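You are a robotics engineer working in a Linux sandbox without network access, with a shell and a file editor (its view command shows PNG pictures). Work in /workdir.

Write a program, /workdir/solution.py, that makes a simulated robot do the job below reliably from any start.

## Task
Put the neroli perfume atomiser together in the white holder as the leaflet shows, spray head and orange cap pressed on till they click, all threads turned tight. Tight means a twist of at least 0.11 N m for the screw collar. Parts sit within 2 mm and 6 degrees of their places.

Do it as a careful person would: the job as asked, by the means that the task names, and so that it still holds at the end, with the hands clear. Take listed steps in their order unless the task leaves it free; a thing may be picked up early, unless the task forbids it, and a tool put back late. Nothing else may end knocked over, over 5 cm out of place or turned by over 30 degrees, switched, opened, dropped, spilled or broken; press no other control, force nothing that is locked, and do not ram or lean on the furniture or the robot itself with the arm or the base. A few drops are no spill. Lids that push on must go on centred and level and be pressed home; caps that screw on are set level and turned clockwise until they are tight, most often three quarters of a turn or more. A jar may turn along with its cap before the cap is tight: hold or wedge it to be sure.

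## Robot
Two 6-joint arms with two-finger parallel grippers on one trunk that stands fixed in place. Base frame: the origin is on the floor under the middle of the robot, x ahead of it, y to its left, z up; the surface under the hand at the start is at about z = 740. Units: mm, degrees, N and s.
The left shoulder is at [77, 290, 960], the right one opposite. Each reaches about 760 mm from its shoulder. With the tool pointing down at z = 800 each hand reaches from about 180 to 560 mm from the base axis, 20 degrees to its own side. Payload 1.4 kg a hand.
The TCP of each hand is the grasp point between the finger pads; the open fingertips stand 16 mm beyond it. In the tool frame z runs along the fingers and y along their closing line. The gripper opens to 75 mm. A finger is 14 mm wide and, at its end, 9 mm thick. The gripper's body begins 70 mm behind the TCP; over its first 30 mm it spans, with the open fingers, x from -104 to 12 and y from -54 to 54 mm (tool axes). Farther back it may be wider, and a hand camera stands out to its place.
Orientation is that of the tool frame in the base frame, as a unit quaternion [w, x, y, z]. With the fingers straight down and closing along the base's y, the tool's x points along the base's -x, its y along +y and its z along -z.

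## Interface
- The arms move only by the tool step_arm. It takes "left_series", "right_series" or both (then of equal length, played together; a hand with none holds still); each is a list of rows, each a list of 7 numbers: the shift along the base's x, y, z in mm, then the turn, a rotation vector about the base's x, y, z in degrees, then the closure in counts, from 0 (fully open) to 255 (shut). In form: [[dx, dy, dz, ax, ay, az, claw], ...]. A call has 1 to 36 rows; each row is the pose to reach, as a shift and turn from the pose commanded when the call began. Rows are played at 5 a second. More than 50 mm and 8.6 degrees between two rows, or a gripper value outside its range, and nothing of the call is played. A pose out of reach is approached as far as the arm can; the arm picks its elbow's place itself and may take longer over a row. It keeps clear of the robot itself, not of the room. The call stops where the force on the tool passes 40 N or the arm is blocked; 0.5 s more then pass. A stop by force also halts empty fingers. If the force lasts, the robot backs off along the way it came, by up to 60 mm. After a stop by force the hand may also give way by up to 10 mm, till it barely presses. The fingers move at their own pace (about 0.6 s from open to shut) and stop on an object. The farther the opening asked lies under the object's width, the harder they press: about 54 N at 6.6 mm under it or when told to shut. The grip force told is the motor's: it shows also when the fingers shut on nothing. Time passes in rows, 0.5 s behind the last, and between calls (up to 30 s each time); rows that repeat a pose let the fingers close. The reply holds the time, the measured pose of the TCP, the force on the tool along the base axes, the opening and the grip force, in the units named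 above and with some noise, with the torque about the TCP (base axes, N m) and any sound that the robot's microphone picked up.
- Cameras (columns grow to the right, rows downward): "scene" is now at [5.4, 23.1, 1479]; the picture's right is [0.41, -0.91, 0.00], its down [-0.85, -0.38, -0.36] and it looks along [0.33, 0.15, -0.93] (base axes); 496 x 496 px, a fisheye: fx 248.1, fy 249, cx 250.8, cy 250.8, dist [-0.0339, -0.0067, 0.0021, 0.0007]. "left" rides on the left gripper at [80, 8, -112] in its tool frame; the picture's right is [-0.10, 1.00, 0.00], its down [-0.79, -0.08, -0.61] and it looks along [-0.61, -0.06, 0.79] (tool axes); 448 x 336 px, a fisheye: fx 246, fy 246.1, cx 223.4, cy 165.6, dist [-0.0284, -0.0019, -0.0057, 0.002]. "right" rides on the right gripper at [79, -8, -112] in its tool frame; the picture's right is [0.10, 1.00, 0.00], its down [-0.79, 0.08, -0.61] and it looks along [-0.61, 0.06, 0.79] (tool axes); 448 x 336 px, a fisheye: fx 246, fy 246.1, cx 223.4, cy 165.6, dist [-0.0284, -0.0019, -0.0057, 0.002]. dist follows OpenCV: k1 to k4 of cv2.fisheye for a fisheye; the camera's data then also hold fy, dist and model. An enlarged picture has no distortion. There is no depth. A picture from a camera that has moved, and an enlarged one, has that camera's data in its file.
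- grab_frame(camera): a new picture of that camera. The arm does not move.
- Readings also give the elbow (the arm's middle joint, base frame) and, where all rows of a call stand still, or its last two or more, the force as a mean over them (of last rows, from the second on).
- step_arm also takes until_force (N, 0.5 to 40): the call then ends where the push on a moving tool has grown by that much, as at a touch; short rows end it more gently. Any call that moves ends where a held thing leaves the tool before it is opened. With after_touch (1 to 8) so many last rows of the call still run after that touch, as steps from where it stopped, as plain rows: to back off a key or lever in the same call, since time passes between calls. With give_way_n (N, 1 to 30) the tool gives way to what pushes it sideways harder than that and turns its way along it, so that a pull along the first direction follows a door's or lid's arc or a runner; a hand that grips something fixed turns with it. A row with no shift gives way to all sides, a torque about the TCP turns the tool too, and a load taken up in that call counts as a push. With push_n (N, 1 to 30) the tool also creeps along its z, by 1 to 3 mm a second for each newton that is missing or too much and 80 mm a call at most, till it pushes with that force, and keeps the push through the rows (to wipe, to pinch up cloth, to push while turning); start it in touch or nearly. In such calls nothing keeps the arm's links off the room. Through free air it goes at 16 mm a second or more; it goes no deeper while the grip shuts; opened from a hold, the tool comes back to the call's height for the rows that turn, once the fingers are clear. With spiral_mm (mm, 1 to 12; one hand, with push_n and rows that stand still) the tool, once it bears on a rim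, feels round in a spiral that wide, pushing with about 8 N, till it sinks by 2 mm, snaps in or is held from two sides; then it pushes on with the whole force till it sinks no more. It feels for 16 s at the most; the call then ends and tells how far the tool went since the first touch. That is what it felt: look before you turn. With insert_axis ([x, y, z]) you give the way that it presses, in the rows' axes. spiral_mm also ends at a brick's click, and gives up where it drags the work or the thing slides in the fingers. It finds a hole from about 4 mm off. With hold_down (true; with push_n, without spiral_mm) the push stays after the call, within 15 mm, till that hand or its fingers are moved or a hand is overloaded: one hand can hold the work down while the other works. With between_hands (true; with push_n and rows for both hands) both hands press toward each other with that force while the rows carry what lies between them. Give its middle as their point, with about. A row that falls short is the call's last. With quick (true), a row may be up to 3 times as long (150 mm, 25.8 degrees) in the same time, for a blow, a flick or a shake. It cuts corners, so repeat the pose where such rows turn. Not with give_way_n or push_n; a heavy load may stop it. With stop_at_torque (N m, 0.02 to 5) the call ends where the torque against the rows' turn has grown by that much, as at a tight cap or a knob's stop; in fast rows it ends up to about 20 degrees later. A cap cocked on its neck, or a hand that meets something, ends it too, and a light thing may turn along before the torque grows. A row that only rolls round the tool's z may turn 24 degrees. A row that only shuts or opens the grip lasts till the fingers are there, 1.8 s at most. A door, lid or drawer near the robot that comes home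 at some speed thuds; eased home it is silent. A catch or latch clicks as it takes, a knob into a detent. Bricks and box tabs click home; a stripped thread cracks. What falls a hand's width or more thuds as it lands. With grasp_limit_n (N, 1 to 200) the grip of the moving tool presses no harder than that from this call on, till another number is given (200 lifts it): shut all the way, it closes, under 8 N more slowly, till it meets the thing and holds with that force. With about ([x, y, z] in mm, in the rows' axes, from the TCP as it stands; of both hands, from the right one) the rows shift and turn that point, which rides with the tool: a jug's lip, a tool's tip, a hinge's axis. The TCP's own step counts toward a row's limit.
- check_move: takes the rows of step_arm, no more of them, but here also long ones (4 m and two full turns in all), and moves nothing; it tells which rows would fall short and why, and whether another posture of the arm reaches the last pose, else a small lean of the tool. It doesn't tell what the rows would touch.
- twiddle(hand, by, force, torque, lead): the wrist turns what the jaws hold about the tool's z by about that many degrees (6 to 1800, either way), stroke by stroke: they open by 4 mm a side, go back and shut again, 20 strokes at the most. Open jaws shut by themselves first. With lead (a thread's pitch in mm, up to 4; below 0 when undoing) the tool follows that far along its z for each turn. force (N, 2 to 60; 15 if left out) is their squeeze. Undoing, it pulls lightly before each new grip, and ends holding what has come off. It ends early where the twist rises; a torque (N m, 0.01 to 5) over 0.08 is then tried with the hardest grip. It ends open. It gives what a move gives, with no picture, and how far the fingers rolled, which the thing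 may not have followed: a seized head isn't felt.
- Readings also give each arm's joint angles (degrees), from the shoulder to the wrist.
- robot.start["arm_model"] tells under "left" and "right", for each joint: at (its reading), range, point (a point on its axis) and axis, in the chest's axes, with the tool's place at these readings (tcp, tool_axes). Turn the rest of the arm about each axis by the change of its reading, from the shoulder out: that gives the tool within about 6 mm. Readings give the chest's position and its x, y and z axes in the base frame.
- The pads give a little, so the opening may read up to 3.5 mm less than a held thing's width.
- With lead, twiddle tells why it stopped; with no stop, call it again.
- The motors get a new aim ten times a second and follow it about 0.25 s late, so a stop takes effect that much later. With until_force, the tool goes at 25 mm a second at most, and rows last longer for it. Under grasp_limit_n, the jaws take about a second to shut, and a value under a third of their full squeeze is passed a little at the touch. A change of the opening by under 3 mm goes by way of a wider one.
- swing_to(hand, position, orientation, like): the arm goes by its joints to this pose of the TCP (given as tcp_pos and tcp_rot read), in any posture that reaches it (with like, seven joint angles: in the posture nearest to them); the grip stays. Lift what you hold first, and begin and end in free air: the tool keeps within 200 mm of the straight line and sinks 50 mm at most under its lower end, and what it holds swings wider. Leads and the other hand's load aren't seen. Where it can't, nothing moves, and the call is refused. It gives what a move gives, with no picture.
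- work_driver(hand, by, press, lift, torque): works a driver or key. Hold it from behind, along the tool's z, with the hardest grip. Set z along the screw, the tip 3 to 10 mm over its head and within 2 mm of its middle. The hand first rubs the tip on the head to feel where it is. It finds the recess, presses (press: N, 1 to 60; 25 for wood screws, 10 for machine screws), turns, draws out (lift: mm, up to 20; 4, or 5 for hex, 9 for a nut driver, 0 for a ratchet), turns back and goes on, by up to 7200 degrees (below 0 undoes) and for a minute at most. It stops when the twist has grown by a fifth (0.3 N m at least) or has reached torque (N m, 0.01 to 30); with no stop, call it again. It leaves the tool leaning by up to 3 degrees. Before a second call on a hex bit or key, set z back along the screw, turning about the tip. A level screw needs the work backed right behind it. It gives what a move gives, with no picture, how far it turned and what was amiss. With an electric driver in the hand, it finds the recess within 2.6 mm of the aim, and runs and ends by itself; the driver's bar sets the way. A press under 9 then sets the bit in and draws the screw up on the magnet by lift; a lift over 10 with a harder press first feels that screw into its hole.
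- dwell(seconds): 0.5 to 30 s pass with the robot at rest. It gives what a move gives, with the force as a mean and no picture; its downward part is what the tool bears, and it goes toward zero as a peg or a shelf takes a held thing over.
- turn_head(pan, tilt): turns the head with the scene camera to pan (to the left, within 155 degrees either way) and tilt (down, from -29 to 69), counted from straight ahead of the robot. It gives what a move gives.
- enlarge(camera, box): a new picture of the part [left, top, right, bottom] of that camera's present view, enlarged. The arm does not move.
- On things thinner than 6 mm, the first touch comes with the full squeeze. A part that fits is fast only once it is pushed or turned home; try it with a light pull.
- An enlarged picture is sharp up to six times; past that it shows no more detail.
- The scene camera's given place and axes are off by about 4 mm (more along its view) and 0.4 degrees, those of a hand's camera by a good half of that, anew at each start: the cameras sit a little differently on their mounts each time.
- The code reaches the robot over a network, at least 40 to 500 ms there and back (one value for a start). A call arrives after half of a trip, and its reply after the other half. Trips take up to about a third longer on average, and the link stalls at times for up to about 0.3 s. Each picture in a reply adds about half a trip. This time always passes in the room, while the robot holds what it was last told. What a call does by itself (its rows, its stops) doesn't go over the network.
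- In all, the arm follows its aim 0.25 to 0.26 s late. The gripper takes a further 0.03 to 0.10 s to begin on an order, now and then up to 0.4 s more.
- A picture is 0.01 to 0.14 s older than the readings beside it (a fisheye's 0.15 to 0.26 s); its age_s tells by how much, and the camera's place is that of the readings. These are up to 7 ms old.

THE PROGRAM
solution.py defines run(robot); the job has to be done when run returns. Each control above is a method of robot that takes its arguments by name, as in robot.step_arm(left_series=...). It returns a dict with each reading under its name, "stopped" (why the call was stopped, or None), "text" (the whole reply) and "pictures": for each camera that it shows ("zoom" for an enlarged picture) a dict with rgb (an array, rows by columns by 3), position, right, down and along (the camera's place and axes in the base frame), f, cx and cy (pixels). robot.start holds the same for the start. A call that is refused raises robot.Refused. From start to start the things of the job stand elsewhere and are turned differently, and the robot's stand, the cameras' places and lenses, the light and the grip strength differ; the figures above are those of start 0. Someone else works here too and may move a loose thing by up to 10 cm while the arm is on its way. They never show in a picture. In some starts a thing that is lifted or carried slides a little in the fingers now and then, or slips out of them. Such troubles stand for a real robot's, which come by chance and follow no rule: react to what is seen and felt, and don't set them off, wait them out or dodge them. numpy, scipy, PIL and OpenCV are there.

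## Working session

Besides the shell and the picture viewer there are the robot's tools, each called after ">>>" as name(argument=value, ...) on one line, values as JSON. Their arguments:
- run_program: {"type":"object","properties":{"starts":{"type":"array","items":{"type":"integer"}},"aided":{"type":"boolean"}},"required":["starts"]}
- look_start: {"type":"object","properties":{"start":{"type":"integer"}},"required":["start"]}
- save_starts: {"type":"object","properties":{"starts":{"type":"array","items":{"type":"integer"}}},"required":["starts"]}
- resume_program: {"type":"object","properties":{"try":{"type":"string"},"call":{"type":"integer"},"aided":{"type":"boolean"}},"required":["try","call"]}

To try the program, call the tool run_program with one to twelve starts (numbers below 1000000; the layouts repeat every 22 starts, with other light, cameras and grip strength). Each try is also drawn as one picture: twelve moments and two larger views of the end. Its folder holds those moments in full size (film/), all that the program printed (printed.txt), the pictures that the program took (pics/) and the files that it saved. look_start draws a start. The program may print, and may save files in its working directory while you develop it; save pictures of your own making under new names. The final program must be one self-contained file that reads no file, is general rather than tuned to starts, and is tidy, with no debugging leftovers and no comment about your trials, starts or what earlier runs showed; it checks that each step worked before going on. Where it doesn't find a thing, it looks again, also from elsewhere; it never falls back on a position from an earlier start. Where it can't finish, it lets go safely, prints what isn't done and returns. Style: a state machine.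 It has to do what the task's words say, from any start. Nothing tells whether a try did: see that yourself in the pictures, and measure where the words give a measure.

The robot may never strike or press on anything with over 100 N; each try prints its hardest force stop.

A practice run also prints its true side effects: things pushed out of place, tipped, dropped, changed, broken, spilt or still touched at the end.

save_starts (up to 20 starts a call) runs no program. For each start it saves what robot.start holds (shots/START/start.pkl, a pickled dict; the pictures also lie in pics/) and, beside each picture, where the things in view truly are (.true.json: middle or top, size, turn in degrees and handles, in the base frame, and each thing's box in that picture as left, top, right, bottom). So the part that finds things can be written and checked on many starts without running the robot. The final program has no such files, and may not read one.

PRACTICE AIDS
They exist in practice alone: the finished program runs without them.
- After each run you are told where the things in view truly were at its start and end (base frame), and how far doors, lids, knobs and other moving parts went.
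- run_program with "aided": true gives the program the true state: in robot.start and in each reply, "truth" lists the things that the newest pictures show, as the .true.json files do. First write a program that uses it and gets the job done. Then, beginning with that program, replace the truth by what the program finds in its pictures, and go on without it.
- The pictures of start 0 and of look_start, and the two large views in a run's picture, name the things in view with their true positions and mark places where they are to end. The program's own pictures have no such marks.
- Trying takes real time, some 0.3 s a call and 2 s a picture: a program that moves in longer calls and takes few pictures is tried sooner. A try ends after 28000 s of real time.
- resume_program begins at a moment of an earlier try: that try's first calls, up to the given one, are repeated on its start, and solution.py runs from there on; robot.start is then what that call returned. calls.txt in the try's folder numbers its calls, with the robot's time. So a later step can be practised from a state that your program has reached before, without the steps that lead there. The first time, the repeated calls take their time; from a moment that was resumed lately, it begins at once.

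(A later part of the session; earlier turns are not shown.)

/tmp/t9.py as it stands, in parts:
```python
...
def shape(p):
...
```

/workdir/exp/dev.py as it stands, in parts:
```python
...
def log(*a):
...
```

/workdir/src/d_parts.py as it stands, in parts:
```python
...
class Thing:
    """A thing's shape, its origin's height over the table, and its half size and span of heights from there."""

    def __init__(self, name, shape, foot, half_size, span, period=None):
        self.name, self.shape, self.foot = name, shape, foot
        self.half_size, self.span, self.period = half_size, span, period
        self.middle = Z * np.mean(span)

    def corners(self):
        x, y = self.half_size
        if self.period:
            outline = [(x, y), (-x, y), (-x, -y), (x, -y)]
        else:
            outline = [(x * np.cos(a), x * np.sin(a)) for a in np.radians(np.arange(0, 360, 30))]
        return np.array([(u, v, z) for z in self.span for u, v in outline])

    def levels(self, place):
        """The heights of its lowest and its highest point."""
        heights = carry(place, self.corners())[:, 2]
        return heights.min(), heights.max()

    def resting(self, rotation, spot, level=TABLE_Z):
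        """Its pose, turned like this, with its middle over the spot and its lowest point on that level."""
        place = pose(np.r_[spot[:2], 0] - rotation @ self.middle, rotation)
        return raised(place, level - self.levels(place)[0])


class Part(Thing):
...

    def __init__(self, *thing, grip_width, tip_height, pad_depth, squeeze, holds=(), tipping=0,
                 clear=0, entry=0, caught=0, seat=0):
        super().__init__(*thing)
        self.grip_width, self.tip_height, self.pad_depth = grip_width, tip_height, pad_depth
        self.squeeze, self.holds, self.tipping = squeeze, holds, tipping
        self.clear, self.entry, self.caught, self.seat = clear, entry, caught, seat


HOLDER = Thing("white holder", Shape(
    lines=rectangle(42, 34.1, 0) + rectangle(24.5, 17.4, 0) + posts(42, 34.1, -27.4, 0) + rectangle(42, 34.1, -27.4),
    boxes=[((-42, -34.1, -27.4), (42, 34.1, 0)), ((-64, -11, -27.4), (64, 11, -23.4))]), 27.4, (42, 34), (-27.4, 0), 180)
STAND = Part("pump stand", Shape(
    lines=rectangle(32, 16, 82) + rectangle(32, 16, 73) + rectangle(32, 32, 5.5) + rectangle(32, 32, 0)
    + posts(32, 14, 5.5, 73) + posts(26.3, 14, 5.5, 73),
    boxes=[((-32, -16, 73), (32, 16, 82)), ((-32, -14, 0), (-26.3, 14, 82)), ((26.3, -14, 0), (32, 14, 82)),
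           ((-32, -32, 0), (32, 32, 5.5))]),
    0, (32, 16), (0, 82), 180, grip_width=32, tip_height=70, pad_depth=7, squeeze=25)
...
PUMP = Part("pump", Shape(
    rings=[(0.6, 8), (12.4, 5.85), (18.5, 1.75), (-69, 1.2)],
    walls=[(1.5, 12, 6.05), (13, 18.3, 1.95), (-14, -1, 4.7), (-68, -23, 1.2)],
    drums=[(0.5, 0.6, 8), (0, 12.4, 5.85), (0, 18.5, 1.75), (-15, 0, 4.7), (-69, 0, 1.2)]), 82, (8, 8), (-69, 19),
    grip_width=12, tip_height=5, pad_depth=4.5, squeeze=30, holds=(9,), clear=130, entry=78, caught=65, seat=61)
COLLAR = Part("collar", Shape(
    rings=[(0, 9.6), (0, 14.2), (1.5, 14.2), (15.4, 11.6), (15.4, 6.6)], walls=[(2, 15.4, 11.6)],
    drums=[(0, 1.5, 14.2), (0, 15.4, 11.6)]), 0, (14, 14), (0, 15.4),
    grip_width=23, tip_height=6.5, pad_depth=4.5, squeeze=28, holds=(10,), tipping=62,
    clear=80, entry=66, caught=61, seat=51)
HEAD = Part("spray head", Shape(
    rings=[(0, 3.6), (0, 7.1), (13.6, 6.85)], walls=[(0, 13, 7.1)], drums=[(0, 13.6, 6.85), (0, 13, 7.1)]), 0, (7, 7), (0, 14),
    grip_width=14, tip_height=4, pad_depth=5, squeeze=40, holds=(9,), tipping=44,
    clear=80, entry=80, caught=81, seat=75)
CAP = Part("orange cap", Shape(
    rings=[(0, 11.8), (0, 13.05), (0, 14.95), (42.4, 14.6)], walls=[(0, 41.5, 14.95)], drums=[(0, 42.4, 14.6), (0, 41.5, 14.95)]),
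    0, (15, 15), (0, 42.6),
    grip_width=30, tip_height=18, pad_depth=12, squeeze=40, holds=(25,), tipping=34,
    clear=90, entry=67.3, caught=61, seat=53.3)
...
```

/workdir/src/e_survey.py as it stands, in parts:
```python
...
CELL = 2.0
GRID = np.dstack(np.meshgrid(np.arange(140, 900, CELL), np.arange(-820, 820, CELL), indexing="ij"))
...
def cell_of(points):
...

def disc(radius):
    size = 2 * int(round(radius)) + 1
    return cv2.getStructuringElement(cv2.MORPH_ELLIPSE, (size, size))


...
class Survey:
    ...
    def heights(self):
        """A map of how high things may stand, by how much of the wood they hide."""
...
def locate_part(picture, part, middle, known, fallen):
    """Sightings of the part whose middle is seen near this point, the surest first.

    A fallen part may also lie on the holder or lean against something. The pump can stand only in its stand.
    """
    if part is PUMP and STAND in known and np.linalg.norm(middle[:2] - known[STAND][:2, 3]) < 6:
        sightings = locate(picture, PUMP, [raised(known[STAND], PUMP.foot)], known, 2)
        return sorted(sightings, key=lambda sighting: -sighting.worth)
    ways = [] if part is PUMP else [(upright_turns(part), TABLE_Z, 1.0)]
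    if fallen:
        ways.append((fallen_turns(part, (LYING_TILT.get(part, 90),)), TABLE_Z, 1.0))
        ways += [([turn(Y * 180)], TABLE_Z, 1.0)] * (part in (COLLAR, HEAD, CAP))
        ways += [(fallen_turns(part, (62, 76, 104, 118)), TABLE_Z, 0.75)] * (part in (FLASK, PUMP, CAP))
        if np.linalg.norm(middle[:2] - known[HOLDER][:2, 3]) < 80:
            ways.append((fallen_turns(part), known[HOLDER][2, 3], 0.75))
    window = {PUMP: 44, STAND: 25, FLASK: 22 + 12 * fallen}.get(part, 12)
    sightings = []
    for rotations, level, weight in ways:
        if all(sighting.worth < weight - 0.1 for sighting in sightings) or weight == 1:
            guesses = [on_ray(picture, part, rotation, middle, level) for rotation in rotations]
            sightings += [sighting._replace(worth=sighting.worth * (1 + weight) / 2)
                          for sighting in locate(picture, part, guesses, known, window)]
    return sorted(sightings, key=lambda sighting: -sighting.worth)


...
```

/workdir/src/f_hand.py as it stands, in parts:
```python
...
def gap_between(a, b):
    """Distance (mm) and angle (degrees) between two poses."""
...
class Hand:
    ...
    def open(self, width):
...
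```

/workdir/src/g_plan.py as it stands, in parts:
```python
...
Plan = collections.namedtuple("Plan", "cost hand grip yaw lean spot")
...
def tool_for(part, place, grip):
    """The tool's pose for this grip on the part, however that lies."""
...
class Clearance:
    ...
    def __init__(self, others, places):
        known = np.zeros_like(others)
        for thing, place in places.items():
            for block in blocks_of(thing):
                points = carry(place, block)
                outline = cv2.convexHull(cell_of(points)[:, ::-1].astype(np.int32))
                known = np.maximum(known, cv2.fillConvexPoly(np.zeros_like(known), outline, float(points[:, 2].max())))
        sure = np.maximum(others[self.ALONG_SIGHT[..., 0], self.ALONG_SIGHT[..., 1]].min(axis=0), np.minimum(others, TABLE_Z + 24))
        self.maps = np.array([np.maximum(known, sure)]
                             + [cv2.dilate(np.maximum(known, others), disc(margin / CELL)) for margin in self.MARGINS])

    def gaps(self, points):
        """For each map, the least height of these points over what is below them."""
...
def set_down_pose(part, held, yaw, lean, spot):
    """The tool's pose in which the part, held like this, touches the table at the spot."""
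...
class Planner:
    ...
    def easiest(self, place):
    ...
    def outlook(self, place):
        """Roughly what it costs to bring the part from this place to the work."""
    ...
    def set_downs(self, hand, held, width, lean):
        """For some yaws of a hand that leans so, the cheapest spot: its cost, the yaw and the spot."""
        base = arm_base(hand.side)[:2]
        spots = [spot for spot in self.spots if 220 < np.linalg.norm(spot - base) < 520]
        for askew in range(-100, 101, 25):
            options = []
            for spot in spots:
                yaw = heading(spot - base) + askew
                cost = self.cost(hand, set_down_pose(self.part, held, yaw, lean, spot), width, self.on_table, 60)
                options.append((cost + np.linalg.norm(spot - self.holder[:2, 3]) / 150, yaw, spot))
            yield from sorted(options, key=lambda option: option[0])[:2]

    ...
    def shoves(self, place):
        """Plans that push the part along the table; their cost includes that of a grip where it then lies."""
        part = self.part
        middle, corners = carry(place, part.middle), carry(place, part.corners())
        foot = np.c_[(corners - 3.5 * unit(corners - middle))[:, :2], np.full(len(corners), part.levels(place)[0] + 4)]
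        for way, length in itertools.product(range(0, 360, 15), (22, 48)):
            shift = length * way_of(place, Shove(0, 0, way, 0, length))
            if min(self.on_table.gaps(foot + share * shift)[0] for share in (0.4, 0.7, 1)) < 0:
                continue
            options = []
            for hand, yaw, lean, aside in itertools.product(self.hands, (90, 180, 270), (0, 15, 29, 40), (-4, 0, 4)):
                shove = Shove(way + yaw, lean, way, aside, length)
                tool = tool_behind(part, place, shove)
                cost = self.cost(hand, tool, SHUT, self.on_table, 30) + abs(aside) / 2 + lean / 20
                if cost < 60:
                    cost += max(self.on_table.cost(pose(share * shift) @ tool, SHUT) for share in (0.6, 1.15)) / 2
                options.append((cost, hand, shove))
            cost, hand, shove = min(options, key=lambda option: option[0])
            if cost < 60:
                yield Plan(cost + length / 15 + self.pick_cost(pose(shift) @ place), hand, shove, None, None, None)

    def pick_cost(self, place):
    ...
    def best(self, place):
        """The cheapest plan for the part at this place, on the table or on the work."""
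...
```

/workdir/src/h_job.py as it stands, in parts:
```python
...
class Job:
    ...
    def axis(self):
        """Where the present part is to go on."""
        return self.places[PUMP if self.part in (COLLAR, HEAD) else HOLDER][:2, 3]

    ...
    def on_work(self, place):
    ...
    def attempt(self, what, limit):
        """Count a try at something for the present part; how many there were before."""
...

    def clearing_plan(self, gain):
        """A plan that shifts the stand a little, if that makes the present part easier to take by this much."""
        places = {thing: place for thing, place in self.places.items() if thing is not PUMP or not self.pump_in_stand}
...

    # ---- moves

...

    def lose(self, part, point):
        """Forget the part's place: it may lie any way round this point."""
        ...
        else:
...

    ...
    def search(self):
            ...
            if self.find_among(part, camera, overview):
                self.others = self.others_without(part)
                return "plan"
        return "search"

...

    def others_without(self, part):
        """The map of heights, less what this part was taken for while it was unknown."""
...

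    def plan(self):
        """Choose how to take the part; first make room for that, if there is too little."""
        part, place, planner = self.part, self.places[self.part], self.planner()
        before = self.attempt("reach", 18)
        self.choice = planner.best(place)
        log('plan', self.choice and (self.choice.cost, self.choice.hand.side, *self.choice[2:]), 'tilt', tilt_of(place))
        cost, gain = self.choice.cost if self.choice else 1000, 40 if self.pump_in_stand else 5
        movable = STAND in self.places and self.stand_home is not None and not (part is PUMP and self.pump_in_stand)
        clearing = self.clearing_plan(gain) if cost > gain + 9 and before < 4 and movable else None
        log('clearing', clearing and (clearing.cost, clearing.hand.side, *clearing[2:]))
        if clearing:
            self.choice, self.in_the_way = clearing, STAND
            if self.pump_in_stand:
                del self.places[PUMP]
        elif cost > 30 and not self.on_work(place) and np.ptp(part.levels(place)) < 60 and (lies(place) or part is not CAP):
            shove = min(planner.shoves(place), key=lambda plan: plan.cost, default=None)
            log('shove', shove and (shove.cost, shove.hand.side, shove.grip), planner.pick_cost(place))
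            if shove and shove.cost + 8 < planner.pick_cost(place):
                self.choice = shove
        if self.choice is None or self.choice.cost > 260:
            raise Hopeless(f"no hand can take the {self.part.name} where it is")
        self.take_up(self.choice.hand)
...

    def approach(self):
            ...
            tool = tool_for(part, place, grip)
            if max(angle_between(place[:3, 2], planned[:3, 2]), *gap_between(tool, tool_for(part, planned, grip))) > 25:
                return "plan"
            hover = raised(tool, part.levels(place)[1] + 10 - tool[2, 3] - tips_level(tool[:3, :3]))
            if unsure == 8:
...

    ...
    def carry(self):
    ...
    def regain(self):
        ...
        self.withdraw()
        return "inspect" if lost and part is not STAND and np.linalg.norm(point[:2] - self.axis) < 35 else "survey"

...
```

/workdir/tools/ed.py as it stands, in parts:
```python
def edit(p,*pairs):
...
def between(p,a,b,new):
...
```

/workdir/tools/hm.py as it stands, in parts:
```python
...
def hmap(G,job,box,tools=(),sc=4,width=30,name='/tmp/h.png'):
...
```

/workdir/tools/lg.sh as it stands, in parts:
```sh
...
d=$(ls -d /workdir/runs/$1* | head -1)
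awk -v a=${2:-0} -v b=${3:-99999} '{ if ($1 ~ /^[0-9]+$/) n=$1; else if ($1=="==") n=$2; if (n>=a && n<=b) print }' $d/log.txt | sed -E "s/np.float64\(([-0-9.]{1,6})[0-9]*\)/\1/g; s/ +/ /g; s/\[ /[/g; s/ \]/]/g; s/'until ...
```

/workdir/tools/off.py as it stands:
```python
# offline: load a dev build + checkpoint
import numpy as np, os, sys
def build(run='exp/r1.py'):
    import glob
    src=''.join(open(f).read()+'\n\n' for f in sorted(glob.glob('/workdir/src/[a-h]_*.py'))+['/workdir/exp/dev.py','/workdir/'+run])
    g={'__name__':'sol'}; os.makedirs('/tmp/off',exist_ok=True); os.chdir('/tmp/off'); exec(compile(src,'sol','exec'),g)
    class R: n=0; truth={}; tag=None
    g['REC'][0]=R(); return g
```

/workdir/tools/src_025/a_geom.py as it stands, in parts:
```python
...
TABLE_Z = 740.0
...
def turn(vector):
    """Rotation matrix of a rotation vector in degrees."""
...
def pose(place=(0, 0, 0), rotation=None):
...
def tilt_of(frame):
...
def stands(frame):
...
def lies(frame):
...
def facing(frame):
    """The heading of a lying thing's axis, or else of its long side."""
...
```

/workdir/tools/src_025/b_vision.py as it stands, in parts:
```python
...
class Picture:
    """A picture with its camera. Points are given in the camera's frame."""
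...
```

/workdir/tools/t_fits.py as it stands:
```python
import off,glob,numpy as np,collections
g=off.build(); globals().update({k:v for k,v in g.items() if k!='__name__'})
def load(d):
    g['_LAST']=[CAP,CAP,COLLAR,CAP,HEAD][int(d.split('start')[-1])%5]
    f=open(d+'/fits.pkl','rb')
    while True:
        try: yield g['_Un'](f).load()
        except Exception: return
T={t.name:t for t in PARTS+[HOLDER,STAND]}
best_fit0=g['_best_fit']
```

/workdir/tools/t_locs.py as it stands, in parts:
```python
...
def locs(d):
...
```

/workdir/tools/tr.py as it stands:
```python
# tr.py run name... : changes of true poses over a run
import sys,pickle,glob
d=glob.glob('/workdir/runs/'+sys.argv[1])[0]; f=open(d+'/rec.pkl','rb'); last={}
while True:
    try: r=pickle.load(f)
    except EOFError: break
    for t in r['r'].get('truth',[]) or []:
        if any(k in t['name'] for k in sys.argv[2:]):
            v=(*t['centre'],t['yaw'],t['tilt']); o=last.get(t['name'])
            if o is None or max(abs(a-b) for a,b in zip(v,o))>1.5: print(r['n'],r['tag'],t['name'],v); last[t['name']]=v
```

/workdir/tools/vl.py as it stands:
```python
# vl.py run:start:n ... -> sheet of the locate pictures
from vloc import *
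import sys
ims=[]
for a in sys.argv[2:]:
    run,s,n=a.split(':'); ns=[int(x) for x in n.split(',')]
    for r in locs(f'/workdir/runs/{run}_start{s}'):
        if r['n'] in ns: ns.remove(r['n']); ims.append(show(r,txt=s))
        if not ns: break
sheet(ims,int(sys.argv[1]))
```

```bash
cd /workdir; tools/py tools/nar.py 027_start123 395 670 | cut -c1-200 | head -70; tools/py tools/tr.py 027_start115 "spray head" 2>&1 | head
```

```text
carry@397 | DROP pump [523.7 -347.9 959.4] 0.00
   TROUBLE the pump slipped in the fingers
regain@403 survey@406. | 418 loc (([605.1 -483.8 750.8]) -138 86) 0.47 ([536 -522 745] 159 84)
   418 likeliest of 13 in 1 views (([604.1 -478.2 755.3]) -146 80)
plan@418 | forced shove None
   plan (153.1 'right' G(180 51 hold=0) 260 -29.3 None) tilt 80.3
   shove None 140.9
approach@419 | 422 loc (([601.4 -497.5 757.6]) 49 77) 0.33 ([536 -522 745] 159 84)
   TROUBLE what was taken for the pump is something else
regain@422 survey@425. | 438 loc (([538.9 -538.2 756.9]) -147 78) 0.46 ([536 -522 745] 159 84)
   438 likeliest of 14 in 1 views (([540.2 -539.8 756.2]) -144 79)
plan@438 | plan (59.1 'right' G(180 51 hold=0) 260 -28 None) tilt 79
   shove (36.1 'right' Shove(yaw=480 40 way=210 aside=0 length=22)) 44.6
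approach@438 | 440 loc (([543.8 -540.2 751.8]) -150 85) 0.38 ([536 -522 745] 159 84)
   440 likeliest of 4 in 2 views (([531.2 -540.1 758.4]) 71 76)
plan@441 | plan (161.7 'right' G(180 51 hold=0) 260 -27.1 None) tilt 78.1
   shove (151.5 'right' Shove(yaw=615 40 way=345 aside=0 length=22)) 143.8
approach@441 | 446 loc (([534  -507.9 759.5]) -106 106) 0.42 ([536 -522 745] 159 84)
   446 likeliest of 6 in 1 views (([542.1 -531.1 751.1]) -133 86)
plan@447 | plan (62.6 'right' G(180 51 hold=0) 100 -38.2 None) tilt 89.2
   shove (33.6 'right' Shove(yaw=465 40 way=195 aside=4 length=22)) 45.3
approach@447 | 449 loc (([545.3 -548.1 751.3]) 50 86) 0.39 ([536 -522 745] 159 84)
   449 likeliest of 4 in 2 views (([543  -549.8 751.2]) 51 86)
plan@450 | plan (183.8 'right' G(180 0 hold=0) 6.6 2.9 ([420. -420])) tilt 87.1
   shove (88.9 'right' Shove(yaw=180 0 way=0 aside=4 length=48)) 150.2
approach@450 | 454 loc (([537.7 -520.2 750.4]) 61 87) 0.85 ([536 -522 745] 159 84)
   454 likeliest of 3 in 3 views (([537.8 -520.3 749.8]) 61 88)
shove@461 survey@479. | 495 loc (([596.9 -492.3 751.5]) 43 85) 0.42 ([554 -495 745] 175 84)
   495 likeliest of 15 in 1 views (([604.4 -481.6 754.2]) -140 82)
plan@495 | plan (154 'right' G(180 51 hold=0) 260 -30.7 None) tilt 81.7
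   shove None 142.1
approach@496 | 499 loc (([556.8 -495.3 748.9]) 58 89) 0.75 ([554 -495 745] 175 84)
   499 likeliest of 1 in 1 views (([559.4 -490.9 749.4]) 58 88)
plan@500 | plan (182.9 'right' G(180 -33 hold=0) 50 -12 ([380. -300])) tilt 88
   shove None 155.6
approach@500 | 511 loc (([549.2 -496.6 754.4]) 61 81) 0.86 ([554 -495 745] 175 84)
   511 likeliest of 2 in 2 views (([548.7 -496.7 755.1]) 61 81)
grasp@528 | TROUBLE the fingers met something beside the pump
regain@535 survey@540 | 546 loc (([604.3 -485  751.6]) 44 85) 0.43 ([554 -495 745] 175 84)
   546 likeliest of 15 in 1 views (([608.5 -481.2 751.5]) 44 85)
plan@553 | plan (195.4 'right' G(0 51 hold=0) 114 34 ([540. -180])) tilt 85.3
   shove None 150.6
approach@554 | 558 loc (([690.1 -427.2 754.7]) 40 81) 0.43 ([554 -495 745] 175 84)
   558 likeliest of 9 in 1 views (([715.1 -401  754.6]) 42 81)
plan@559 | plan (254 'right' G(0 51 hold=0) 114 34 ([540. -180])) tilt 87.2
   shove None 222
approach@559 | 568 loc (([783.4 -339.9 755.4]) 38 80) 0.36 ([554 -495 745] 175 84)
   568 likeliest of 6 in 1 views (([799.7 -332.5 754.1]) -143 82)
   TROUBLE the pump isn't where it was seen
regain@569 survey@572. | 585 loc (([601.1 -488.3 751.2]) 43 86) 0.42 ([554 -495 745] 175 84)
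   585 likeliest of 15 in 1 views (([609.2 -483.2 749.6]) -135 88)
plan@585 | plan (170.8 'right' G(180 51 hold=0) 100 -36.9 None) tilt 87.9
   shove None 158.3
approach@585 | 588 loc (([543.7 -505.5 753]) 60 83) 0.79 ([554 -495 745] 175 84)
   588 likeliest of 1 in 1 views (([544  -505.1 752.8]) 60 84)
plan@589 | plan (179.4 'right' G(180 -14 hold=0) 50 -7.9 ([380. -300])) tilt 83.9
   shove None 152.3
approach@589 | 596 loc (([554.5 -493.5 750]) 59 87) 0.91 ([554 -495 745] 175 84)
   596 likeliest of 2 in 2 views (([554.6 -493.5 749.6]) 59 88)
grasp@603 | TROUBLE the fingers met something beside the pump
regain@605 survey@612 | 618 loc (([616.3 -474.7 750.8]) 43 86) 0.43 ([554 -495 745] 175 84)
   618 likeliest of 13 in 1 views (([610.3 -481.8 750]) -135 87)
plan@625 | plan (168.3 'right' G(180 51 hold=0) 100 -36.4 None) tilt 87.4
   shove None 156.5
approach@626 | 629 loc (([545  -504.9 753.1]) 60 83) 0.80 ([554 -495 745] 175 84)
   629 likeliest of 1 in 1 views (([545.2 -504.6 752.9]) 60 83)
plan@630 | plan (180.5 'right' G(180 -14 hold=0) 50 -8 ([380. -300])) tilt 84
   shove None 152.8
approach@630 | 637 loc (([554.9 -492.7 750]) 59 87) 0.87 ([554 -495 745] 175 84)
   637 likeliest of 2 in 2 views (([554.9 -492.8 749.5]) 59 88)
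0 None spray head (497.0, -406.0, 747.0, -167.0, 0)
56 carry spray head (257.0, -711.0, 747.0, -57.0, 0)
```

```bash
cd /workdir; cat tools/hm.py | head -40; cat tools/t_plan3.py; ls runs/027_start123 | grep -v "^ov_" | tr '\n' ' '; tools/py tools/vl.py 4 027:123:495,499,511,596
```

```text
import sys; sys.path[:0]=['/workdir','/workdir/tools']
import cv2, numpy as np
def hmap(G,job,box,tools=(),sc=4,width=30,name='/tmp/h.png'):
    c=job.clearance(); H=G['Clearance'](job.others,job.places)
    h=job.others.copy()
    for thing,place in job.places.items():
        for block in G['blocks_of'](thing):
            p=G['carry'](place,block); m=cv2.fillConvexPoly(np.zeros(h.shape,np.uint8),cv2.convexHull(G['cell_of'](p)[:,::-1].astype(np.int32)),1); h=np.maximum(h,m*np.float32(p[:,2].max()))
    im=cv2.applyColorMap(np.clip((h-740)*2,0,255).astype(np.uint8),cv2.COLORMAP_JET)
    im=cv2.resize(im,None,fx=sc,fy=sc,interpolation=cv2.INTER_NEAREST)
    px=lambda p:(int((p[1]+820)/2*sc),int((p[0]-140)/2*sc))
    for t in tools:
        for p in G['carry'](t,G['hand_points'](width)):
            col=cv2.applyColorMap(np.uint8([[np.clip((p[2]-740)*2,0,255)]]),cv2.COLORMAP_JET)[0,0]
            cv2.circle(im,px(p),3,(255,255,255),-1); cv2.circle(im,px(p),2,tuple(int(v) for v in col),-1)
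    x0,x1,y0,y1=box; a=px((x0,y0)); b=px((x1,y1))
    im=im[a[1]:b[1],a[0]:b[0]][::-1,::-1].copy()
    cv2.imwrite(name,im); return im
from t_fits import *
import sys,time
g['log']=lambda *a:print('  ',*[np.round(x,1) if isinstance(x,float) else x for x in a])
for a in sys.argv[1:]:
    run,s,n=a.split(':'); d=f'/workdir/runs/{run}_start{s}'; g['_LAST']=[CAP,CAP,COLLAR,CAP,HEAD][int(s)%5]
    f=min(glob.glob(d+'/ck_*_plan.pk'),key=lambda f:abs(int(f.split('ck_')[1].split('_')[0])-int(n)))
    job=g['restore'](f); job.take_up=lambda h:None; t0=time.time(); print(a,job.part.name,facing(job.places[job.part]).round()); job.plan(); print('  =>',job.choice.grip,job.in_the_way and 'STAND',f'{time.time()-t0:.0f}s')
calls.txt ck_027_plan.pk ck_070_plan.pk ck_109_plan.pk ck_157_plan.pk ck_218_plan.pk ck_223_plan.pk ck_260_plan.pk ck_317_plan.pk ck_380_plan.pk ck_418_plan.pk ck_438_plan.pk ck_441_plan.pk ck_447_plan.pk ck_450_plan.pk ck_495_plan.pk ck_500_plan.pk ck_553_plan.pk ck_559_plan.pk ck_585_plan.pk ck_589_plan.pk ck_625_plan.pk ck_630_plan.pk ck_666_plan.pk film film.png fits.pkl locs.pkl log.txt pics printed.txt rec.pkl solution.py 
```

View /tmp/a.png

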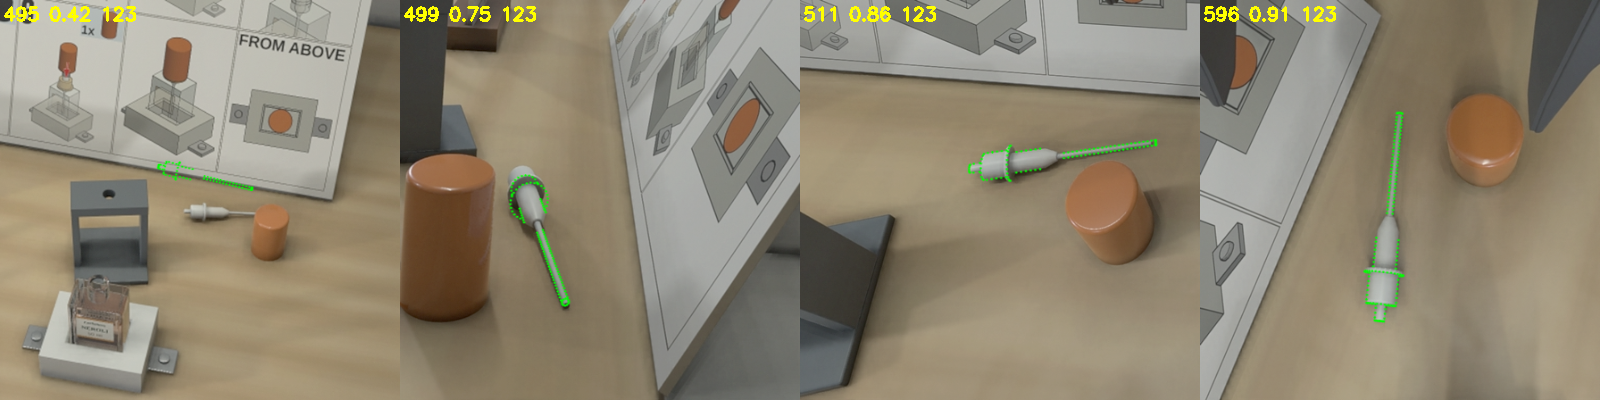

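```bash
cd /workdir; cat tools/t_fits.py | head -30; cat > /tmp/t1.py <<'EOF'
from t_fits import *
from hm import hmap
g['log']=lambda *a:None
g['_LAST']=CAP
job=g['restore']('/workdir/runs/027_start123/ck_589_plan.pk')
hmap(g,job,(420,720,-640,-300),sc=3)
print(job.places[PUMP][:3,3])
EOF
tools/py /tmp/t1.py
```

```text
import off,glob,numpy as np,collections
g=off.build(); globals().update({k:v for k,v in g.items() if k!='__name__'})
def load(d):
    g['_LAST']=[CAP,CAP,COLLAR,CAP,HEAD][int(d.split('start')[-1])%5]
    f=open(d+'/fits.pkl','rb')
    while True:
        try: yield g['_Un'](f).load()
        except Exception: return
T={t.name:t for t in PARTS+[HOLDER,STAND]}
best_fit0=g['_best_fit']
[ 558.1 -482.3  754.9]
```

View /tmp/h.png

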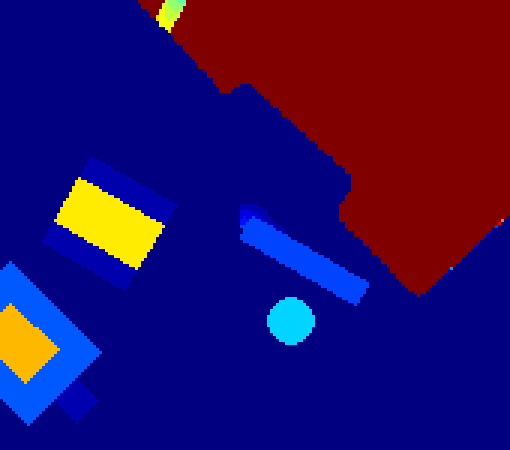

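```bash
cd /workdir; rm -rf tools/src_027; cp -r src tools/src_027; cat > /tmp/e.py <<'EOF'
from ed import *
edit('src/d_parts.py',
('''    """A thing's shape, its origin's height over the table, and its half size and span of heights from there."""

    def __init__(self, name, shape, foot, half_size, span, period=None):
        self.name, self.shape, self.foot = name, shape, foot
        self.half_size, self.span, self.period = half_size, span, period
        self.middle = Z * np.mean(span)
''','''    """A thing's shape, its origin's height over the table, and its half size and span of heights from there.

    A thing that tapers has that share of its size at each of some heights.
    """

    def __init__(self, name, shape, foot, half_size, span, period=None, taper=None):
        self.name, self.shape, self.foot = name, shape, foot
        self.half_size, self.span, self.period = half_size, span, period
        self.taper = taper or dict.fromkeys(span, 1)
        self.middle = Z * np.average(list(self.taper), weights=np.square(list(self.taper.values())))
'''),
("        return np.array([(u, v, z) for z in self.span for u, v in outline])","        return np.array([(share * u, share * v, z) for z, share in self.taper.items() for u, v in outline])"),
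('''holds=(), tipping=0,
                 clear=0, entry=0, caught=0, seat=0):
        super().__init__(*thing)''','''holds=(), tipping=0, taper=None,
                 clear=0, entry=0, caught=0, seat=0):
        super().__init__(*thing, taper=taper)'''),
("    grip_width=12, tip_height=5, pad_depth=4.5, squeeze=30, holds=(9,), clear=130, entry=78, caught=65, seat=61)",
 "    grip_width=12, tip_height=5, pad_depth=4.5, squeeze=30, holds=(9,), taper={-69: 0.2, 0: 1, 12.4: 0.8, 19: 0.25},\n    clear=130, entry=78, caught=65, seat=61)"),
("holds=(10,), tipping=62,\n","holds=(10,), tipping=62, taper={0: 1, 15.4: 0.85},\n"))
edit('src/e_survey.py',("window = {PUMP: 44, STAND: 25,","window = {PUMP: 22, STAND: 25,"))
edit('src/g_plan.py',
("            if min(self.on_table.gaps(foot + share * shift)[0] for share in (0.4, 0.7, 1)) < 0:\n",
 "            now, *on_the_way, there = (self.on_table.gaps(foot + share * shift)[0] for share in (0, 0.4, 0.7, 1))\n            if there < 0 or min(on_the_way) < min(now, 0):\n"))
between('src/h_job.py','    def clearing_plan(self, gain):','    # ---- moves','''    def clearing_plans(self, thing, limit):
        """Plans that shift this loose thing, so that taking the present part then costs less than the limit."""
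        places = {other: place for other, place in self.places.items() if other is not PUMP or not self.pump_in_stand}
        at, place, mover = places[thing], places[self.part], self.planner(thing, places)
        cost, hand, grip, tool, width = mover.easiest(at)
        home, distance = (self.stand_home, 32) if thing is STAND else (at[:3, 3], 70)
        foot = np.array(list(itertools.product(*[np.linspace(-1, 1, 9) * thing.half_size[0]] * 2, [3])))
        for angle in range(0, 360, 30) if cost < limit else ():
            spot = home + turn(Z * angle) @ (distance, 0, 0)
            shift = pose(spot - at[:3, 3])
            if mover.on_table.gaps(carry(shift @ at, foot))[2 if thing is STAND else 4] > 0:
                after = self.planner(places={**places, thing: shift @ at}).outlook(place)
                total = after + max(cost, mover.cost(hand, shift @ tool, width, mover.on_table, 70)) / 2
                if total < limit:
                    yield Plan(total, hand, grip, facing(at) + grip.yaw, grip.lean, spot)

    def movable(self):
        """The loose things near the present part, each with the gain for which it is worth shifting."""
        gains = {part: 20 for part in self.todo[1:] if part is not PUMP}
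        if self.stand_home is not None and not (self.part is PUMP and self.pump_in_stand):
            gains[STAND] = 40 if self.pump_in_stand else 5
        return {thing: gain for thing, gain in gains.items() if thing in self.places and stands(self.places[thing])
                and np.linalg.norm((self.places[thing] - self.places[self.part])[:2, 3]) < (170 if thing is STAND else 90)}

''')
between('src/h_job.py','    def others_without(self, part):','        if self.choice is None or self.choice.cost > 260:','''    def plan(self):
        """Choose how to take the part; first make room for that, if there is too little."""
        self.in_the_way = None
        part, place, planner = self.part, self.places[self.part], self.planner()
        before = self.attempt("reach", 18)
        self.choice = planner.best(place)
        log('plan', self.choice and (self.choice.cost, self.choice.hand.side, *self.choice[2:]), 'tilt', tilt_of(place))
        cost = self.choice.cost if self.choice else 1000
        clearings = [(plan.cost + gain, thing, plan) for thing, gain in self.movable().items() if cost > gain + 9 and before < 5
                     for plan in self.clearing_plans(thing, planner.outlook(place) - gain)]
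        if clearings:
            _, self.in_the_way, self.choice = min(clearings, key=lambda clearing: clearing[0])
            log('clearing', self.in_the_way.name, self.choice.cost, self.choice.hand.side, *self.choice[2:])
            if self.in_the_way is STAND and self.pump_in_stand:
                del self.places[PUMP]
        elif cost > 30 and not self.on_work(place) and np.ptp(part.levels(place)) < 60 and (lies(place) or part is not CAP):
            shove = min(planner.shoves(place), key=lambda plan: plan.cost, default=None)
            log('shove', shove and (shove.cost, shove.hand.side, shove.grip), planner.pick_cost(place))
            if shove and shove.cost + 8 < planner.pick_cost(place):
                self.choice = shove
''')
edit('src/h_job.py',
("                self.others = self.others_without(part)\n","                self.unmap(part)\n"),
('''gap_between(tool, tool_for(part, planned, grip))) > 25:
                return "plan"''','''gap_between(tool, tool_for(part, planned, grip))) > 25:
                self.unmap(part)
                return "plan"'''),
('''    def lose(self, part, point):''','''    def unmap(self, part):
        """Take out of the map of heights what this part was taken for while its place was unknown."""
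        corners = carry(self.places[part], part.corners())
        top = corners[:, 2].max()
        own = cv2.dilate(footprint(corners), disc((12 + (top - TABLE_Z) / 2) / CELL))
        self.others = np.where((own > 0) & (self.others < top + 20), np.float32(TABLE_Z), self.others)

    def lose(self, part, point):'''))
edit('src/e_survey.py',('''def disc(radius):''','''def footprint(points):
    """The mask of the cells that these points enclose."""
    return cv2.fillConvexPoly(np.zeros(GRID.shape[:2], np.uint8), cv2.convexHull(cell_of(points)[:, ::-1].astype(np.int32)), 1)


def disc(radius):'''))
edit('src/g_plan.py',('''                outline = cv2.convexHull(cell_of(points)[:, ::-1].astype(np.int32))
                known = np.maximum(known, cv2.fillConvexPoly(np.zeros_like(known), outline, float(points[:, 2].max())))
''','''                known = np.maximum(known, footprint(points) * np.float32(points[:, 2].max()))
'''))
EOF
tools/py /tmp/e.py; sed -n '/def inspect/,/def approach/p' src/h_job.py | head -20; cat tools/t_fallen.py | head -40; grep -n "middle" src/g_plan.py src/f_hand.py src/h_job.py | cut -c1-190
```

```text
    def inspect(self):
        """Look whether the part has come to sit on the work."""
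        self.take_up(self.hand or self.nearest_hand(self.places[HOLDER][:3, 3]))
        self.travel(self.planner().view_of_work(self.hand), within=10)
        self.places[self.part] = raised(self.places[HOLDER], self.part.seat + 2)
        return "verify"

    def plan(self):
        """Choose how to take the part; first make room for that, if there is too little."""
        self.in_the_way = None
        part, place, planner = self.part, self.places[self.part], self.planner()
        before = self.attempt("reach", 18)
        self.choice = planner.best(place)
        log('plan', self.choice and (self.choice.cost, self.choice.hand.side, *self.choice[2:]), 'tilt', tilt_of(place))
        cost = self.choice.cost if self.choice else 1000
        clearings = [(plan.cost + gain, thing, plan) for thing, gain in self.movable().items() if cost > gain + 9 and before < 5
                     for plan in self.clearing_plans(thing, planner.outlook(place) - gain)]
        if clearings:
            _, self.in_the_way, self.choice = min(clearings, key=lambda clearing: clearing[0])
            log('clearing', self.in_the_way.name, self.choice.cost, self.choice.hand.side, *self.choice[2:])
from vloc import *
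import pickle,time
R=pickle.load(open('/workdir/tools/fallen.pkl','rb'))

ims=[]
for r in R:
    P=Picture(r['pic']); part=T[r['thing']]; known={T[k]:v for k,v in r['known'].items()}
    t0=time.time(); place,worth=g['_locate_part'](P,part,r['middle'],known,True)
    t=r['truth']
    print(r['run'],r['n'],r['thing'],P.width,f'{worth:.2f}',None if place is None else (carry(place,part.middle)-t['centre'],round(tilt_of(place)),round(facing(place))),t['tilt'],f'{time.time()-t0:.1f}s')
    ims.append(cv2.resize(show(dict(pic=r['pic'],place=place,thing=part,n=r['n'],worth=worth),txt=r['run'][-2:]),(270,270),interpolation=cv2.INTER_AREA))
sheet(ims,6)
src/g_plan.py:14:# fingers are to the left of the part's middle, and how far the part is to go.
src/g_plan.py:40:    axes, way, middle = hand_axes(facing(place) + shove.yaw, shove.lean), way_of(place, shove), carry(place, Z * part.holds[0])
src/g_plan.py:43:    ahead = (fingers[fingers[:, 2] < high + 2] @ way).max() + ((middle - carry(place, part.corners())) @ way).max() + 3
src/g_plan.py:45:    point = middle - ahead * way + left * (shove.aside - FINGER_TIP_Z * axes[:, 2] @ left)
src/g_plan.py:57:    point += axes[:, 1] * (axes[:, 1] @ (carry(place, part.middle) - point))
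src/g_plan.py:280:        middle, corners = carry(place, part.middle), carry(place, part.corners())
src/g_plan.py:281:        foot = np.c_[(corners - 3.5 * unit(corners - middle))[:, :2], np.full(len(corners), part.levels(place)[0] + 4)]
src/f_hand.py:218:        middle = np.clip((low + high) / 2, half, size - half)
src/f_hand.py:219:        box = [int(value) for value in (*(middle - half), *(middle + half))]
src/f_hand.py:322:        frames = [frame @ about(thing.middle, turn(3 * step * axes[:, -1])) for step in range(-steps, steps + 1)]
src/h_job.py:218:        for middle, weight in candidates:
src/h_job.py:219:            picture = camera.close_up(middle, 25 + 0.6 * np.ptp(part.span)) if weight > least else None
src/h_job.py:220:            sightings = locate_part(picture, part, middle, known, part in self.fallen) if picture else []
src/h_job.py:235:                   and np.linalg.norm(carry(place - surest.place, part.middle)) < 32][-3:]
src/h_job.py:249:        return self.find(part, camera, [(middle, weight * 0.7 ** (np.linalg.norm((missed - middle)[:, :2], axis=1) < 30).sum())
src/h_job.py:250:                                        for middle, weight in candidates])
src/h_job.py:280:        middle = carry(self.places[self.part], self.part.middle)
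src/h_job.py:281:        self.misses[self.part].append(middle)
src/h_job.py:282:        self.lose(self.part, middle)
src/h_job.py:373:            if not self.find(part, hand, [(carry(planned, part.middle), 1.2)]):
src/h_job.py:411:        self.lose(part, carry(place, part.middle) + length * way)
src/h_job.py:431:        hand.grip[1, 3] -= carry(hand.grip, part.middle)[1]
src/h_job.py:446:            self.fallen[part] = carry(self.places[part], part.middle)
```

```bash
cd /workdir; cat > /tmp/e.py <<'EOF'
from ed import *
between('src/h_job.py','        home, distance = (self.stand_home','                after = self.planner(places','''        if thing is STAND:
            spots = [self.stand_home[:2] + turn(Z * angle)[:2, 0] * 32 for angle in range(0, 360, 30)]
        else:
            spots = sorted(mover.spots, key=lambda spot: np.linalg.norm(spot - at[:2, 3]))[:6]
        foot = np.array(list(itertools.product(*[np.linspace(-1, 1, 9) * thing.half_size[0]] * 2, [3])))
        for spot in spots if cost < limit else ():
            shift = pose((*(spot - at[:2, 3]), 0))
            if mover.on_table.gaps(carry(shift @ at, foot))[2] > 0:
''')
edit('src/h_job.py',("PUMP if self.part in (COLLAR, HEAD) else HOLDER","PUMP if self.todo[0] in (COLLAR, HEAD) else HOLDER"),
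('"inspect" if lost and part is not STAND and','"inspect" if lost and not self.in_the_way and'))
edit('src/g_plan.py',('''                cost = self.cost(hand, set_down_pose(self.part, held, yaw, lean, spot), width, self.on_table, 60)
''','''                tool = set_down_pose(self.part, held, yaw, lean, spot)
                cost = self.cost(hand, tool, width, self.on_table, 60)
                cost += 50 * (self.on_table.gaps(carry(tool @ held, self.part.corners()))[3] < -3)
'''))
EOF
tools/py /tmp/e.py; cat > tools/t_relocate.py <<'EOF'
# re-run locate_part on logged pictures of a part: t_relocate.py thing run:start ...
from vloc import *
import sys,time
name=sys.argv[1]
for a in sys.argv[2:]:
    run,s=a.split(':'); d=f'/workdir/runs/{run}_start{s}'; g['_LAST']=CAP
    f=open(d+'/locs.pkl','rb')
    while True:
        try: r=g['_Un'](f).load()
        except Exception as e: break
        t=r['truth']; part=r['thing']
        if part.name!=name or not t or t['tilt']<30 or np.linalg.norm(r['middle'][:2]-t['centre'][:2])>55: continue
        P=Picture(r['pic']); t0=time.time()
        mid=r['middle']
        if part is PUMP and r['place'] is not None and np.linalg.norm(r['middle'][2]-747)>0.01 and abs(r['middle'][2]-749.5)>.01 and r['worth']>.6:
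            mid=carry(r['place'],part.middle)+(4,4,0)
        f_=g['_locate_part'](P,part,mid,r['known'],True)
        ref=Z*np.mean(part.span)
        old=None if r['place'] is None else (np.round(carry(r['place'],ref)-t['centre']),round(facing(r['place'])),round(r['worth'],2))
        new=(np.round(carry(f_[0].place,ref)-t['centre']),round(facing(f_[0].place)),round(tilt_of(f_[0].place)),round(f_[0].worth,2)) if f_ else None
        print(a,r['n'],P.width,r['middle'][2].round(1),'old',old,'new',new)
EOF
tools/py tools/t_relocate.py pump 027:118 027:123 026:123 026:128 2>&1 | sed 's/array//g; s/np.float64//g' | cut -c1-150 | head -70
```

```text
027:118 273 496 747.0 old (([-2., -3., 13.]), -39, 0.66) new (([-1., -1.,  2.]), -44, 83, 0.9)
027:118 279 448 752.2 old (([-11.,  15.,   5.]), -43, 0.73) new (([-4.,  8.,  2.]), -43, 83, 0.88)
027:118 304 496 753.5 old (([-4.,  0.,  8.]), -43, 0.85) new (([-4.,  1.,  5.]), -45, 79, 0.74)
027:118 314 448 752.5 old (([-9.,  6.,  7.]), -43, 0.92) new (([-0., -1.,  1.]), -43, 84, 0.91)
027:118 336 496 756.1 old (([-7.,  2., 11.]), -44, 0.76) new (([-1., -1.,  2.]), -43, 83, 0.9)
027:118 347 448 752.2 old (([-12.,  12.,   5.]), -43, 0.72) new (([-5.,  6.,  2.]), -43, 83, 0.9)
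027:118 388 496 756.4 old (([-5., -1.,  6.]), -102, 0.7) new (([-3., -2.,  1.]), -102, 86, 0.74)
027:118 399 448 750.8 old (([-11., -22.,   9.]), -103, (0.53)) new (([-9., -9.,  2.]), -102, 83, 0.65)
027:118 423 496 747.0 old (([-5., -1.,  6.]), -101, 0.69) new (([-3., -2.,  1.]), -102, 86, 0.71)
027:118 427 448 750.8 old (([-11., -20.,   8.]), -102, (0.51)) new (([-10.,  -8.,   2.]), -102, 83, 0.68)
027:118 451 496 747.0 old (([-5., -1.,  6.]), -102, 0.69) new (([-3., -2.,  1.]), -102, 86, 0.72)
027:118 459 448 747.0 old (([ -6., -13.,   8.]), -104, 0.7) new (([-5., -8.,  2.]), -104, 83, 0.75)
027:118 468 496 747.0 old (([-5., -1.,  6.]), -101, 0.69) new (([-3., -2.,  1.]), -102, 85, 0.71)
027:118 483 496 747.0 old (([-5., -1.,  6.]), -102, 0.73) new (([-3., -2.,  1.]), -102, 86, 0.75)
027:118 511 496 747.0 old (([-5., -1.,  6.]), -102, 0.7) new (([-3., -2.,  1.]), -102, 86, 0.72)
027:118 517 448 747.0 old (([-8., -7.,  8.]), -103, 0.58) new (([-4., -7.,  1.]), -101, 86, 0.68)
027:118 526 496 747.0 old (([-5., -1.,  6.]), -102, 0.66) new (([-2., -2.,  1.]), -104, 86, 0.9)
027:118 540 496 747.0 old (([-5., -1.,  6.]), -102, 0.73) new (([-3., -2.,  1.]), -102, 85, 0.73)
027:118 545 448 747.0 old (([ -5., -21.,   9.]), -104, (0.64)) new (([ -4., -10.,   2.]), -103, 83, 0.57)
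027:118 555 496 747.0 old (([-5., -1.,  6.]), -102, 0.69) new (([-3., -2.,  1.]), -102, 85, 0.71)
027:118 586 496 747.0 old (([-5., -1.,  6.]), -101, 0.68) new (([-3., -2.,  1.]), -102, 86, 0.7)
027:118 594 448 747.0 old (([ -2., -14.,   9.]), -101, 0.48) new (([ -4., -15.,   7.]), -100, 76, 0.57)
027:118 599 448 754.4 old (([ -7., -19.,   7.]), -106, (0.33)) new (([-8., -9.,  2.]), -103, 83, (0.7))
027:118 615 496 747.0 old (([-5., -1.,  6.]), -102, 0.69) new (([-3., -2.,  1.]), -102, 85, 0.71)
027:118 618 448 751.0 old (([-11., -21.,   9.]), -103, (0.59)) new (([-9., -8.,  2.]), -102, 83, 0.69)
027:118 642 496 747.0 old (([-5., -1.,  6.]), -102, 0.68) new (([-3., -2.,  1.]), -102, 85, 0.71)
027:118 649 448 747.0 old (([ -6., -14.,   9.]), -104, 0.7) new (([-4., -7.,  2.]), -104, 83, 0.76)
027:118 659 496 747.0 old (([-5., -1.,  6.]), -102, 0.7) new (([-3., -2.,  1.]), -102, 86, 0.71)
027:118 675 496 747.0 old (([-5., -1.,  6.]), -102, 0.73) new (([-3., -2.,  1.]), -102, 85, 0.74)
027:118 692 496 747.0 old (([-5., -1.,  6.]), -102, 0.72) new (([-3., -2.,  1.]), -102, 86, 0.71)
027:123 418 496 747.0 old (([69., 38.,  6.]), -138, 0.47) new (([-2.,  4.,  2.]), 63, 83, 0.83)
027:123 438 496 747.0 old (([  3., -16.,  12.]), -147, 0.46) new (([-2.,  4.,  2.]), 63, 83, 0.8)
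027:123 440 448 756.2 old (([  8., -18.,   7.]), -150, 0.38) new (([59., 16.,  2.]), -137, 88, 0.48)
027:123 446 448 756.5 old (([-2., 14., 14.]), -106, 0.42) new (([ 9., 16., 10.]), -113, 104, 0.44)
027:123 449 448 752.0 old (([  9., -26.,   6.]), 50, 0.39) new (([ 27., -20.,   1.]), 51, 85, 0.43)
027:123 454 448 749.3 old (([2., 2., 5.]), 61, 0.85) new (([2., 1., 2.]), 61, 83, 0.76)
027:123 495 496 747.0 old (([43.,  3.,  6.]), 43, 0.42) new (([-2.,  4.,  1.]), 61, 84, 0.85)
027:123 499 448 754.2 old (([ 3., -0.,  4.]), 58, 0.75) new (([9., 7., 1.]), 59, 86, 0.88)
027:123 511 448 749.1 old (([-5., -2.,  9.]), 61, 0.86) new (([-1., -1.,  3.]), 61, 82, 0.84)
027:123 546 496 760.2 old (([50., 10.,  7.]), 44, 0.43) new (([-2.,  4.,  2.]), 61, 83, 0.81)
027:123 585 496 747.0 old (([47.,  7.,  6.]), 43, 0.42) new (([-2.,  4.,  1.]), 61, 84, 0.84)
027:123 596 448 752.2 old (([1., 1., 5.]), 59, 0.91) new (([1., 1., 2.]), 59, 88, 0.89)
027:123 618 496 750.2 old (([62., 20.,  6.]), 43, 0.43) new (([-2.,  4.,  2.]), 61, 83, 0.78)
027:123 637 448 752.3 old (([1., 2., 5.]), 59, 0.87) new (([1., 2., 2.]), 59, 88, 0.88)
027:123 659 496 749.6 old (([67., 50., 23.]), 9, 0.44) new (([-2.,  4.,  2.]), 61, 83, 0.81)
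026:123 225 496 747.0 old (([-7.,  1.,  5.]), 35, 0.84) new (([-3.,  0.,  1.]), 35, 86, 0.85)
026:123 228 448 750.4 old (([-11.,  -4.,  12.]), 36, 0.51) new (([-5., -1.,  2.]), 38, 82, 0.58)
026:123 243 496 757.0 old (([-7.,  1.,  6.]), 35, 0.84) new (([-3.,  0.,  1.]), 35, 86, 0.84)
026:123 254 448 750.3 old (([-12.,  -5.,   7.]), 38, 0.49) new (([-7.,  0.,  2.]), 36, 83, 0.91)
026:123 277 496 756.6 old (([-6.,  1.,  5.]), 34, 0.83) new (([-3.,  0.,  1.]), 35, 86, 0.84)
026:123 287 448 750.3 old (([-9., -1.,  7.]), 36, 0.88) new (([-1.,  5.,  1.]), 36, 86, 0.9)
026:123 304 496 756.7 old (([-10.,   1.,   8.]), 37, 0.85) new (([-3.,  0.,  1.]), 35, 85, 0.83)
026:123 315 448 753.7 old (([-14.,  -6.,  13.]), 37, 0.62) new (([-2.,  3.,  1.]), 38, 84, 0.5)
026:123 330 496 754.9 old (([-7.,  1.,  6.]), 35, 0.83) new (([-4.,  0.,  2.]), 37, 83, 0.89)
026:123 340 448 750.5 old (([-12.,  -5.,   9.]), 38, 0.55) new (([-7.,  0.,  8.]), 36, 101, 0.55)
026:123 356 496 757.7 old (([-7.,  1.,  6.]), 35, 0.82) new (([-3.,  0.,  1.]), 35, 85, 0.82)
026:123 366 448 750.6 old (([-9., -2., 11.]), 37, 0.53) new (([-7.,  0.,  8.]), 37, 100, 0.55)
026:123 381 496 757.0 old (([-12.,   2.,  11.]), 39, 0.76) new (([-3.,  0.,  1.]), 35, 86, 0.83)
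026:123 392 448 754.6 old (([-7., -1.,  9.]), 38, 0.54) new (([-13.,  -3.,   2.]), 37, 87, 0.53)
026:123 425 496 747.0 old (([-7.,  2.,  6.]), 34, 0.8) new (([-5.,  1.,  2.]), 34, 83, 0.66)
026:128 290 496 747.0 old (([-9., -1.,  7.]), -100, 0.85) new (([-5.,  1.,  1.]), -100, 85, 0.86)
026:128 329 496 755.6 old (([-9., -1.,  7.]), -100, 0.84) new (([-4.,  1.,  1.]), -100, 85, 0.86)
026:128 338 448 752.4 old (([-7., -2.,  7.]), -100, 0.61) new (([-7.,  1.,  1.]), -100, 84, 0.65)
026:128 357 496 754.0 old (([-9., -1.,  7.]), -100, 0.84) new (([-4.,  1.,  1.]), -100, 85, 0.86)
026:128 367 448 752.5 old (([-7., -2.,  7.]), -99, 0.65) new (([-6.,  1.,  1.]), -99, 86, 0.71)
026:128 386 496 753.6 old (([-9., -1.,  7.]), -100, 0.85) new (([-4.,  1.,  1.]), -100, 85, 0.86)
026:128 396 448 752.4 old (([-7., -2.,  6.]), -100, 0.65) new (([-6.,  0.,  1.]), -100, 84, 0.66)
026:128 431 496 748.1 old (([-9.,  0.,  7.]), 158, 0.74) new (([-5.,  1.,  1.]), 158, 85, 0.8)
026:128 441 448 753.8 old (([-20.,   9.,   8.]), 160, 0.47) new (([-6.,  3.,  3.]), 158, 82, 0.6)
```

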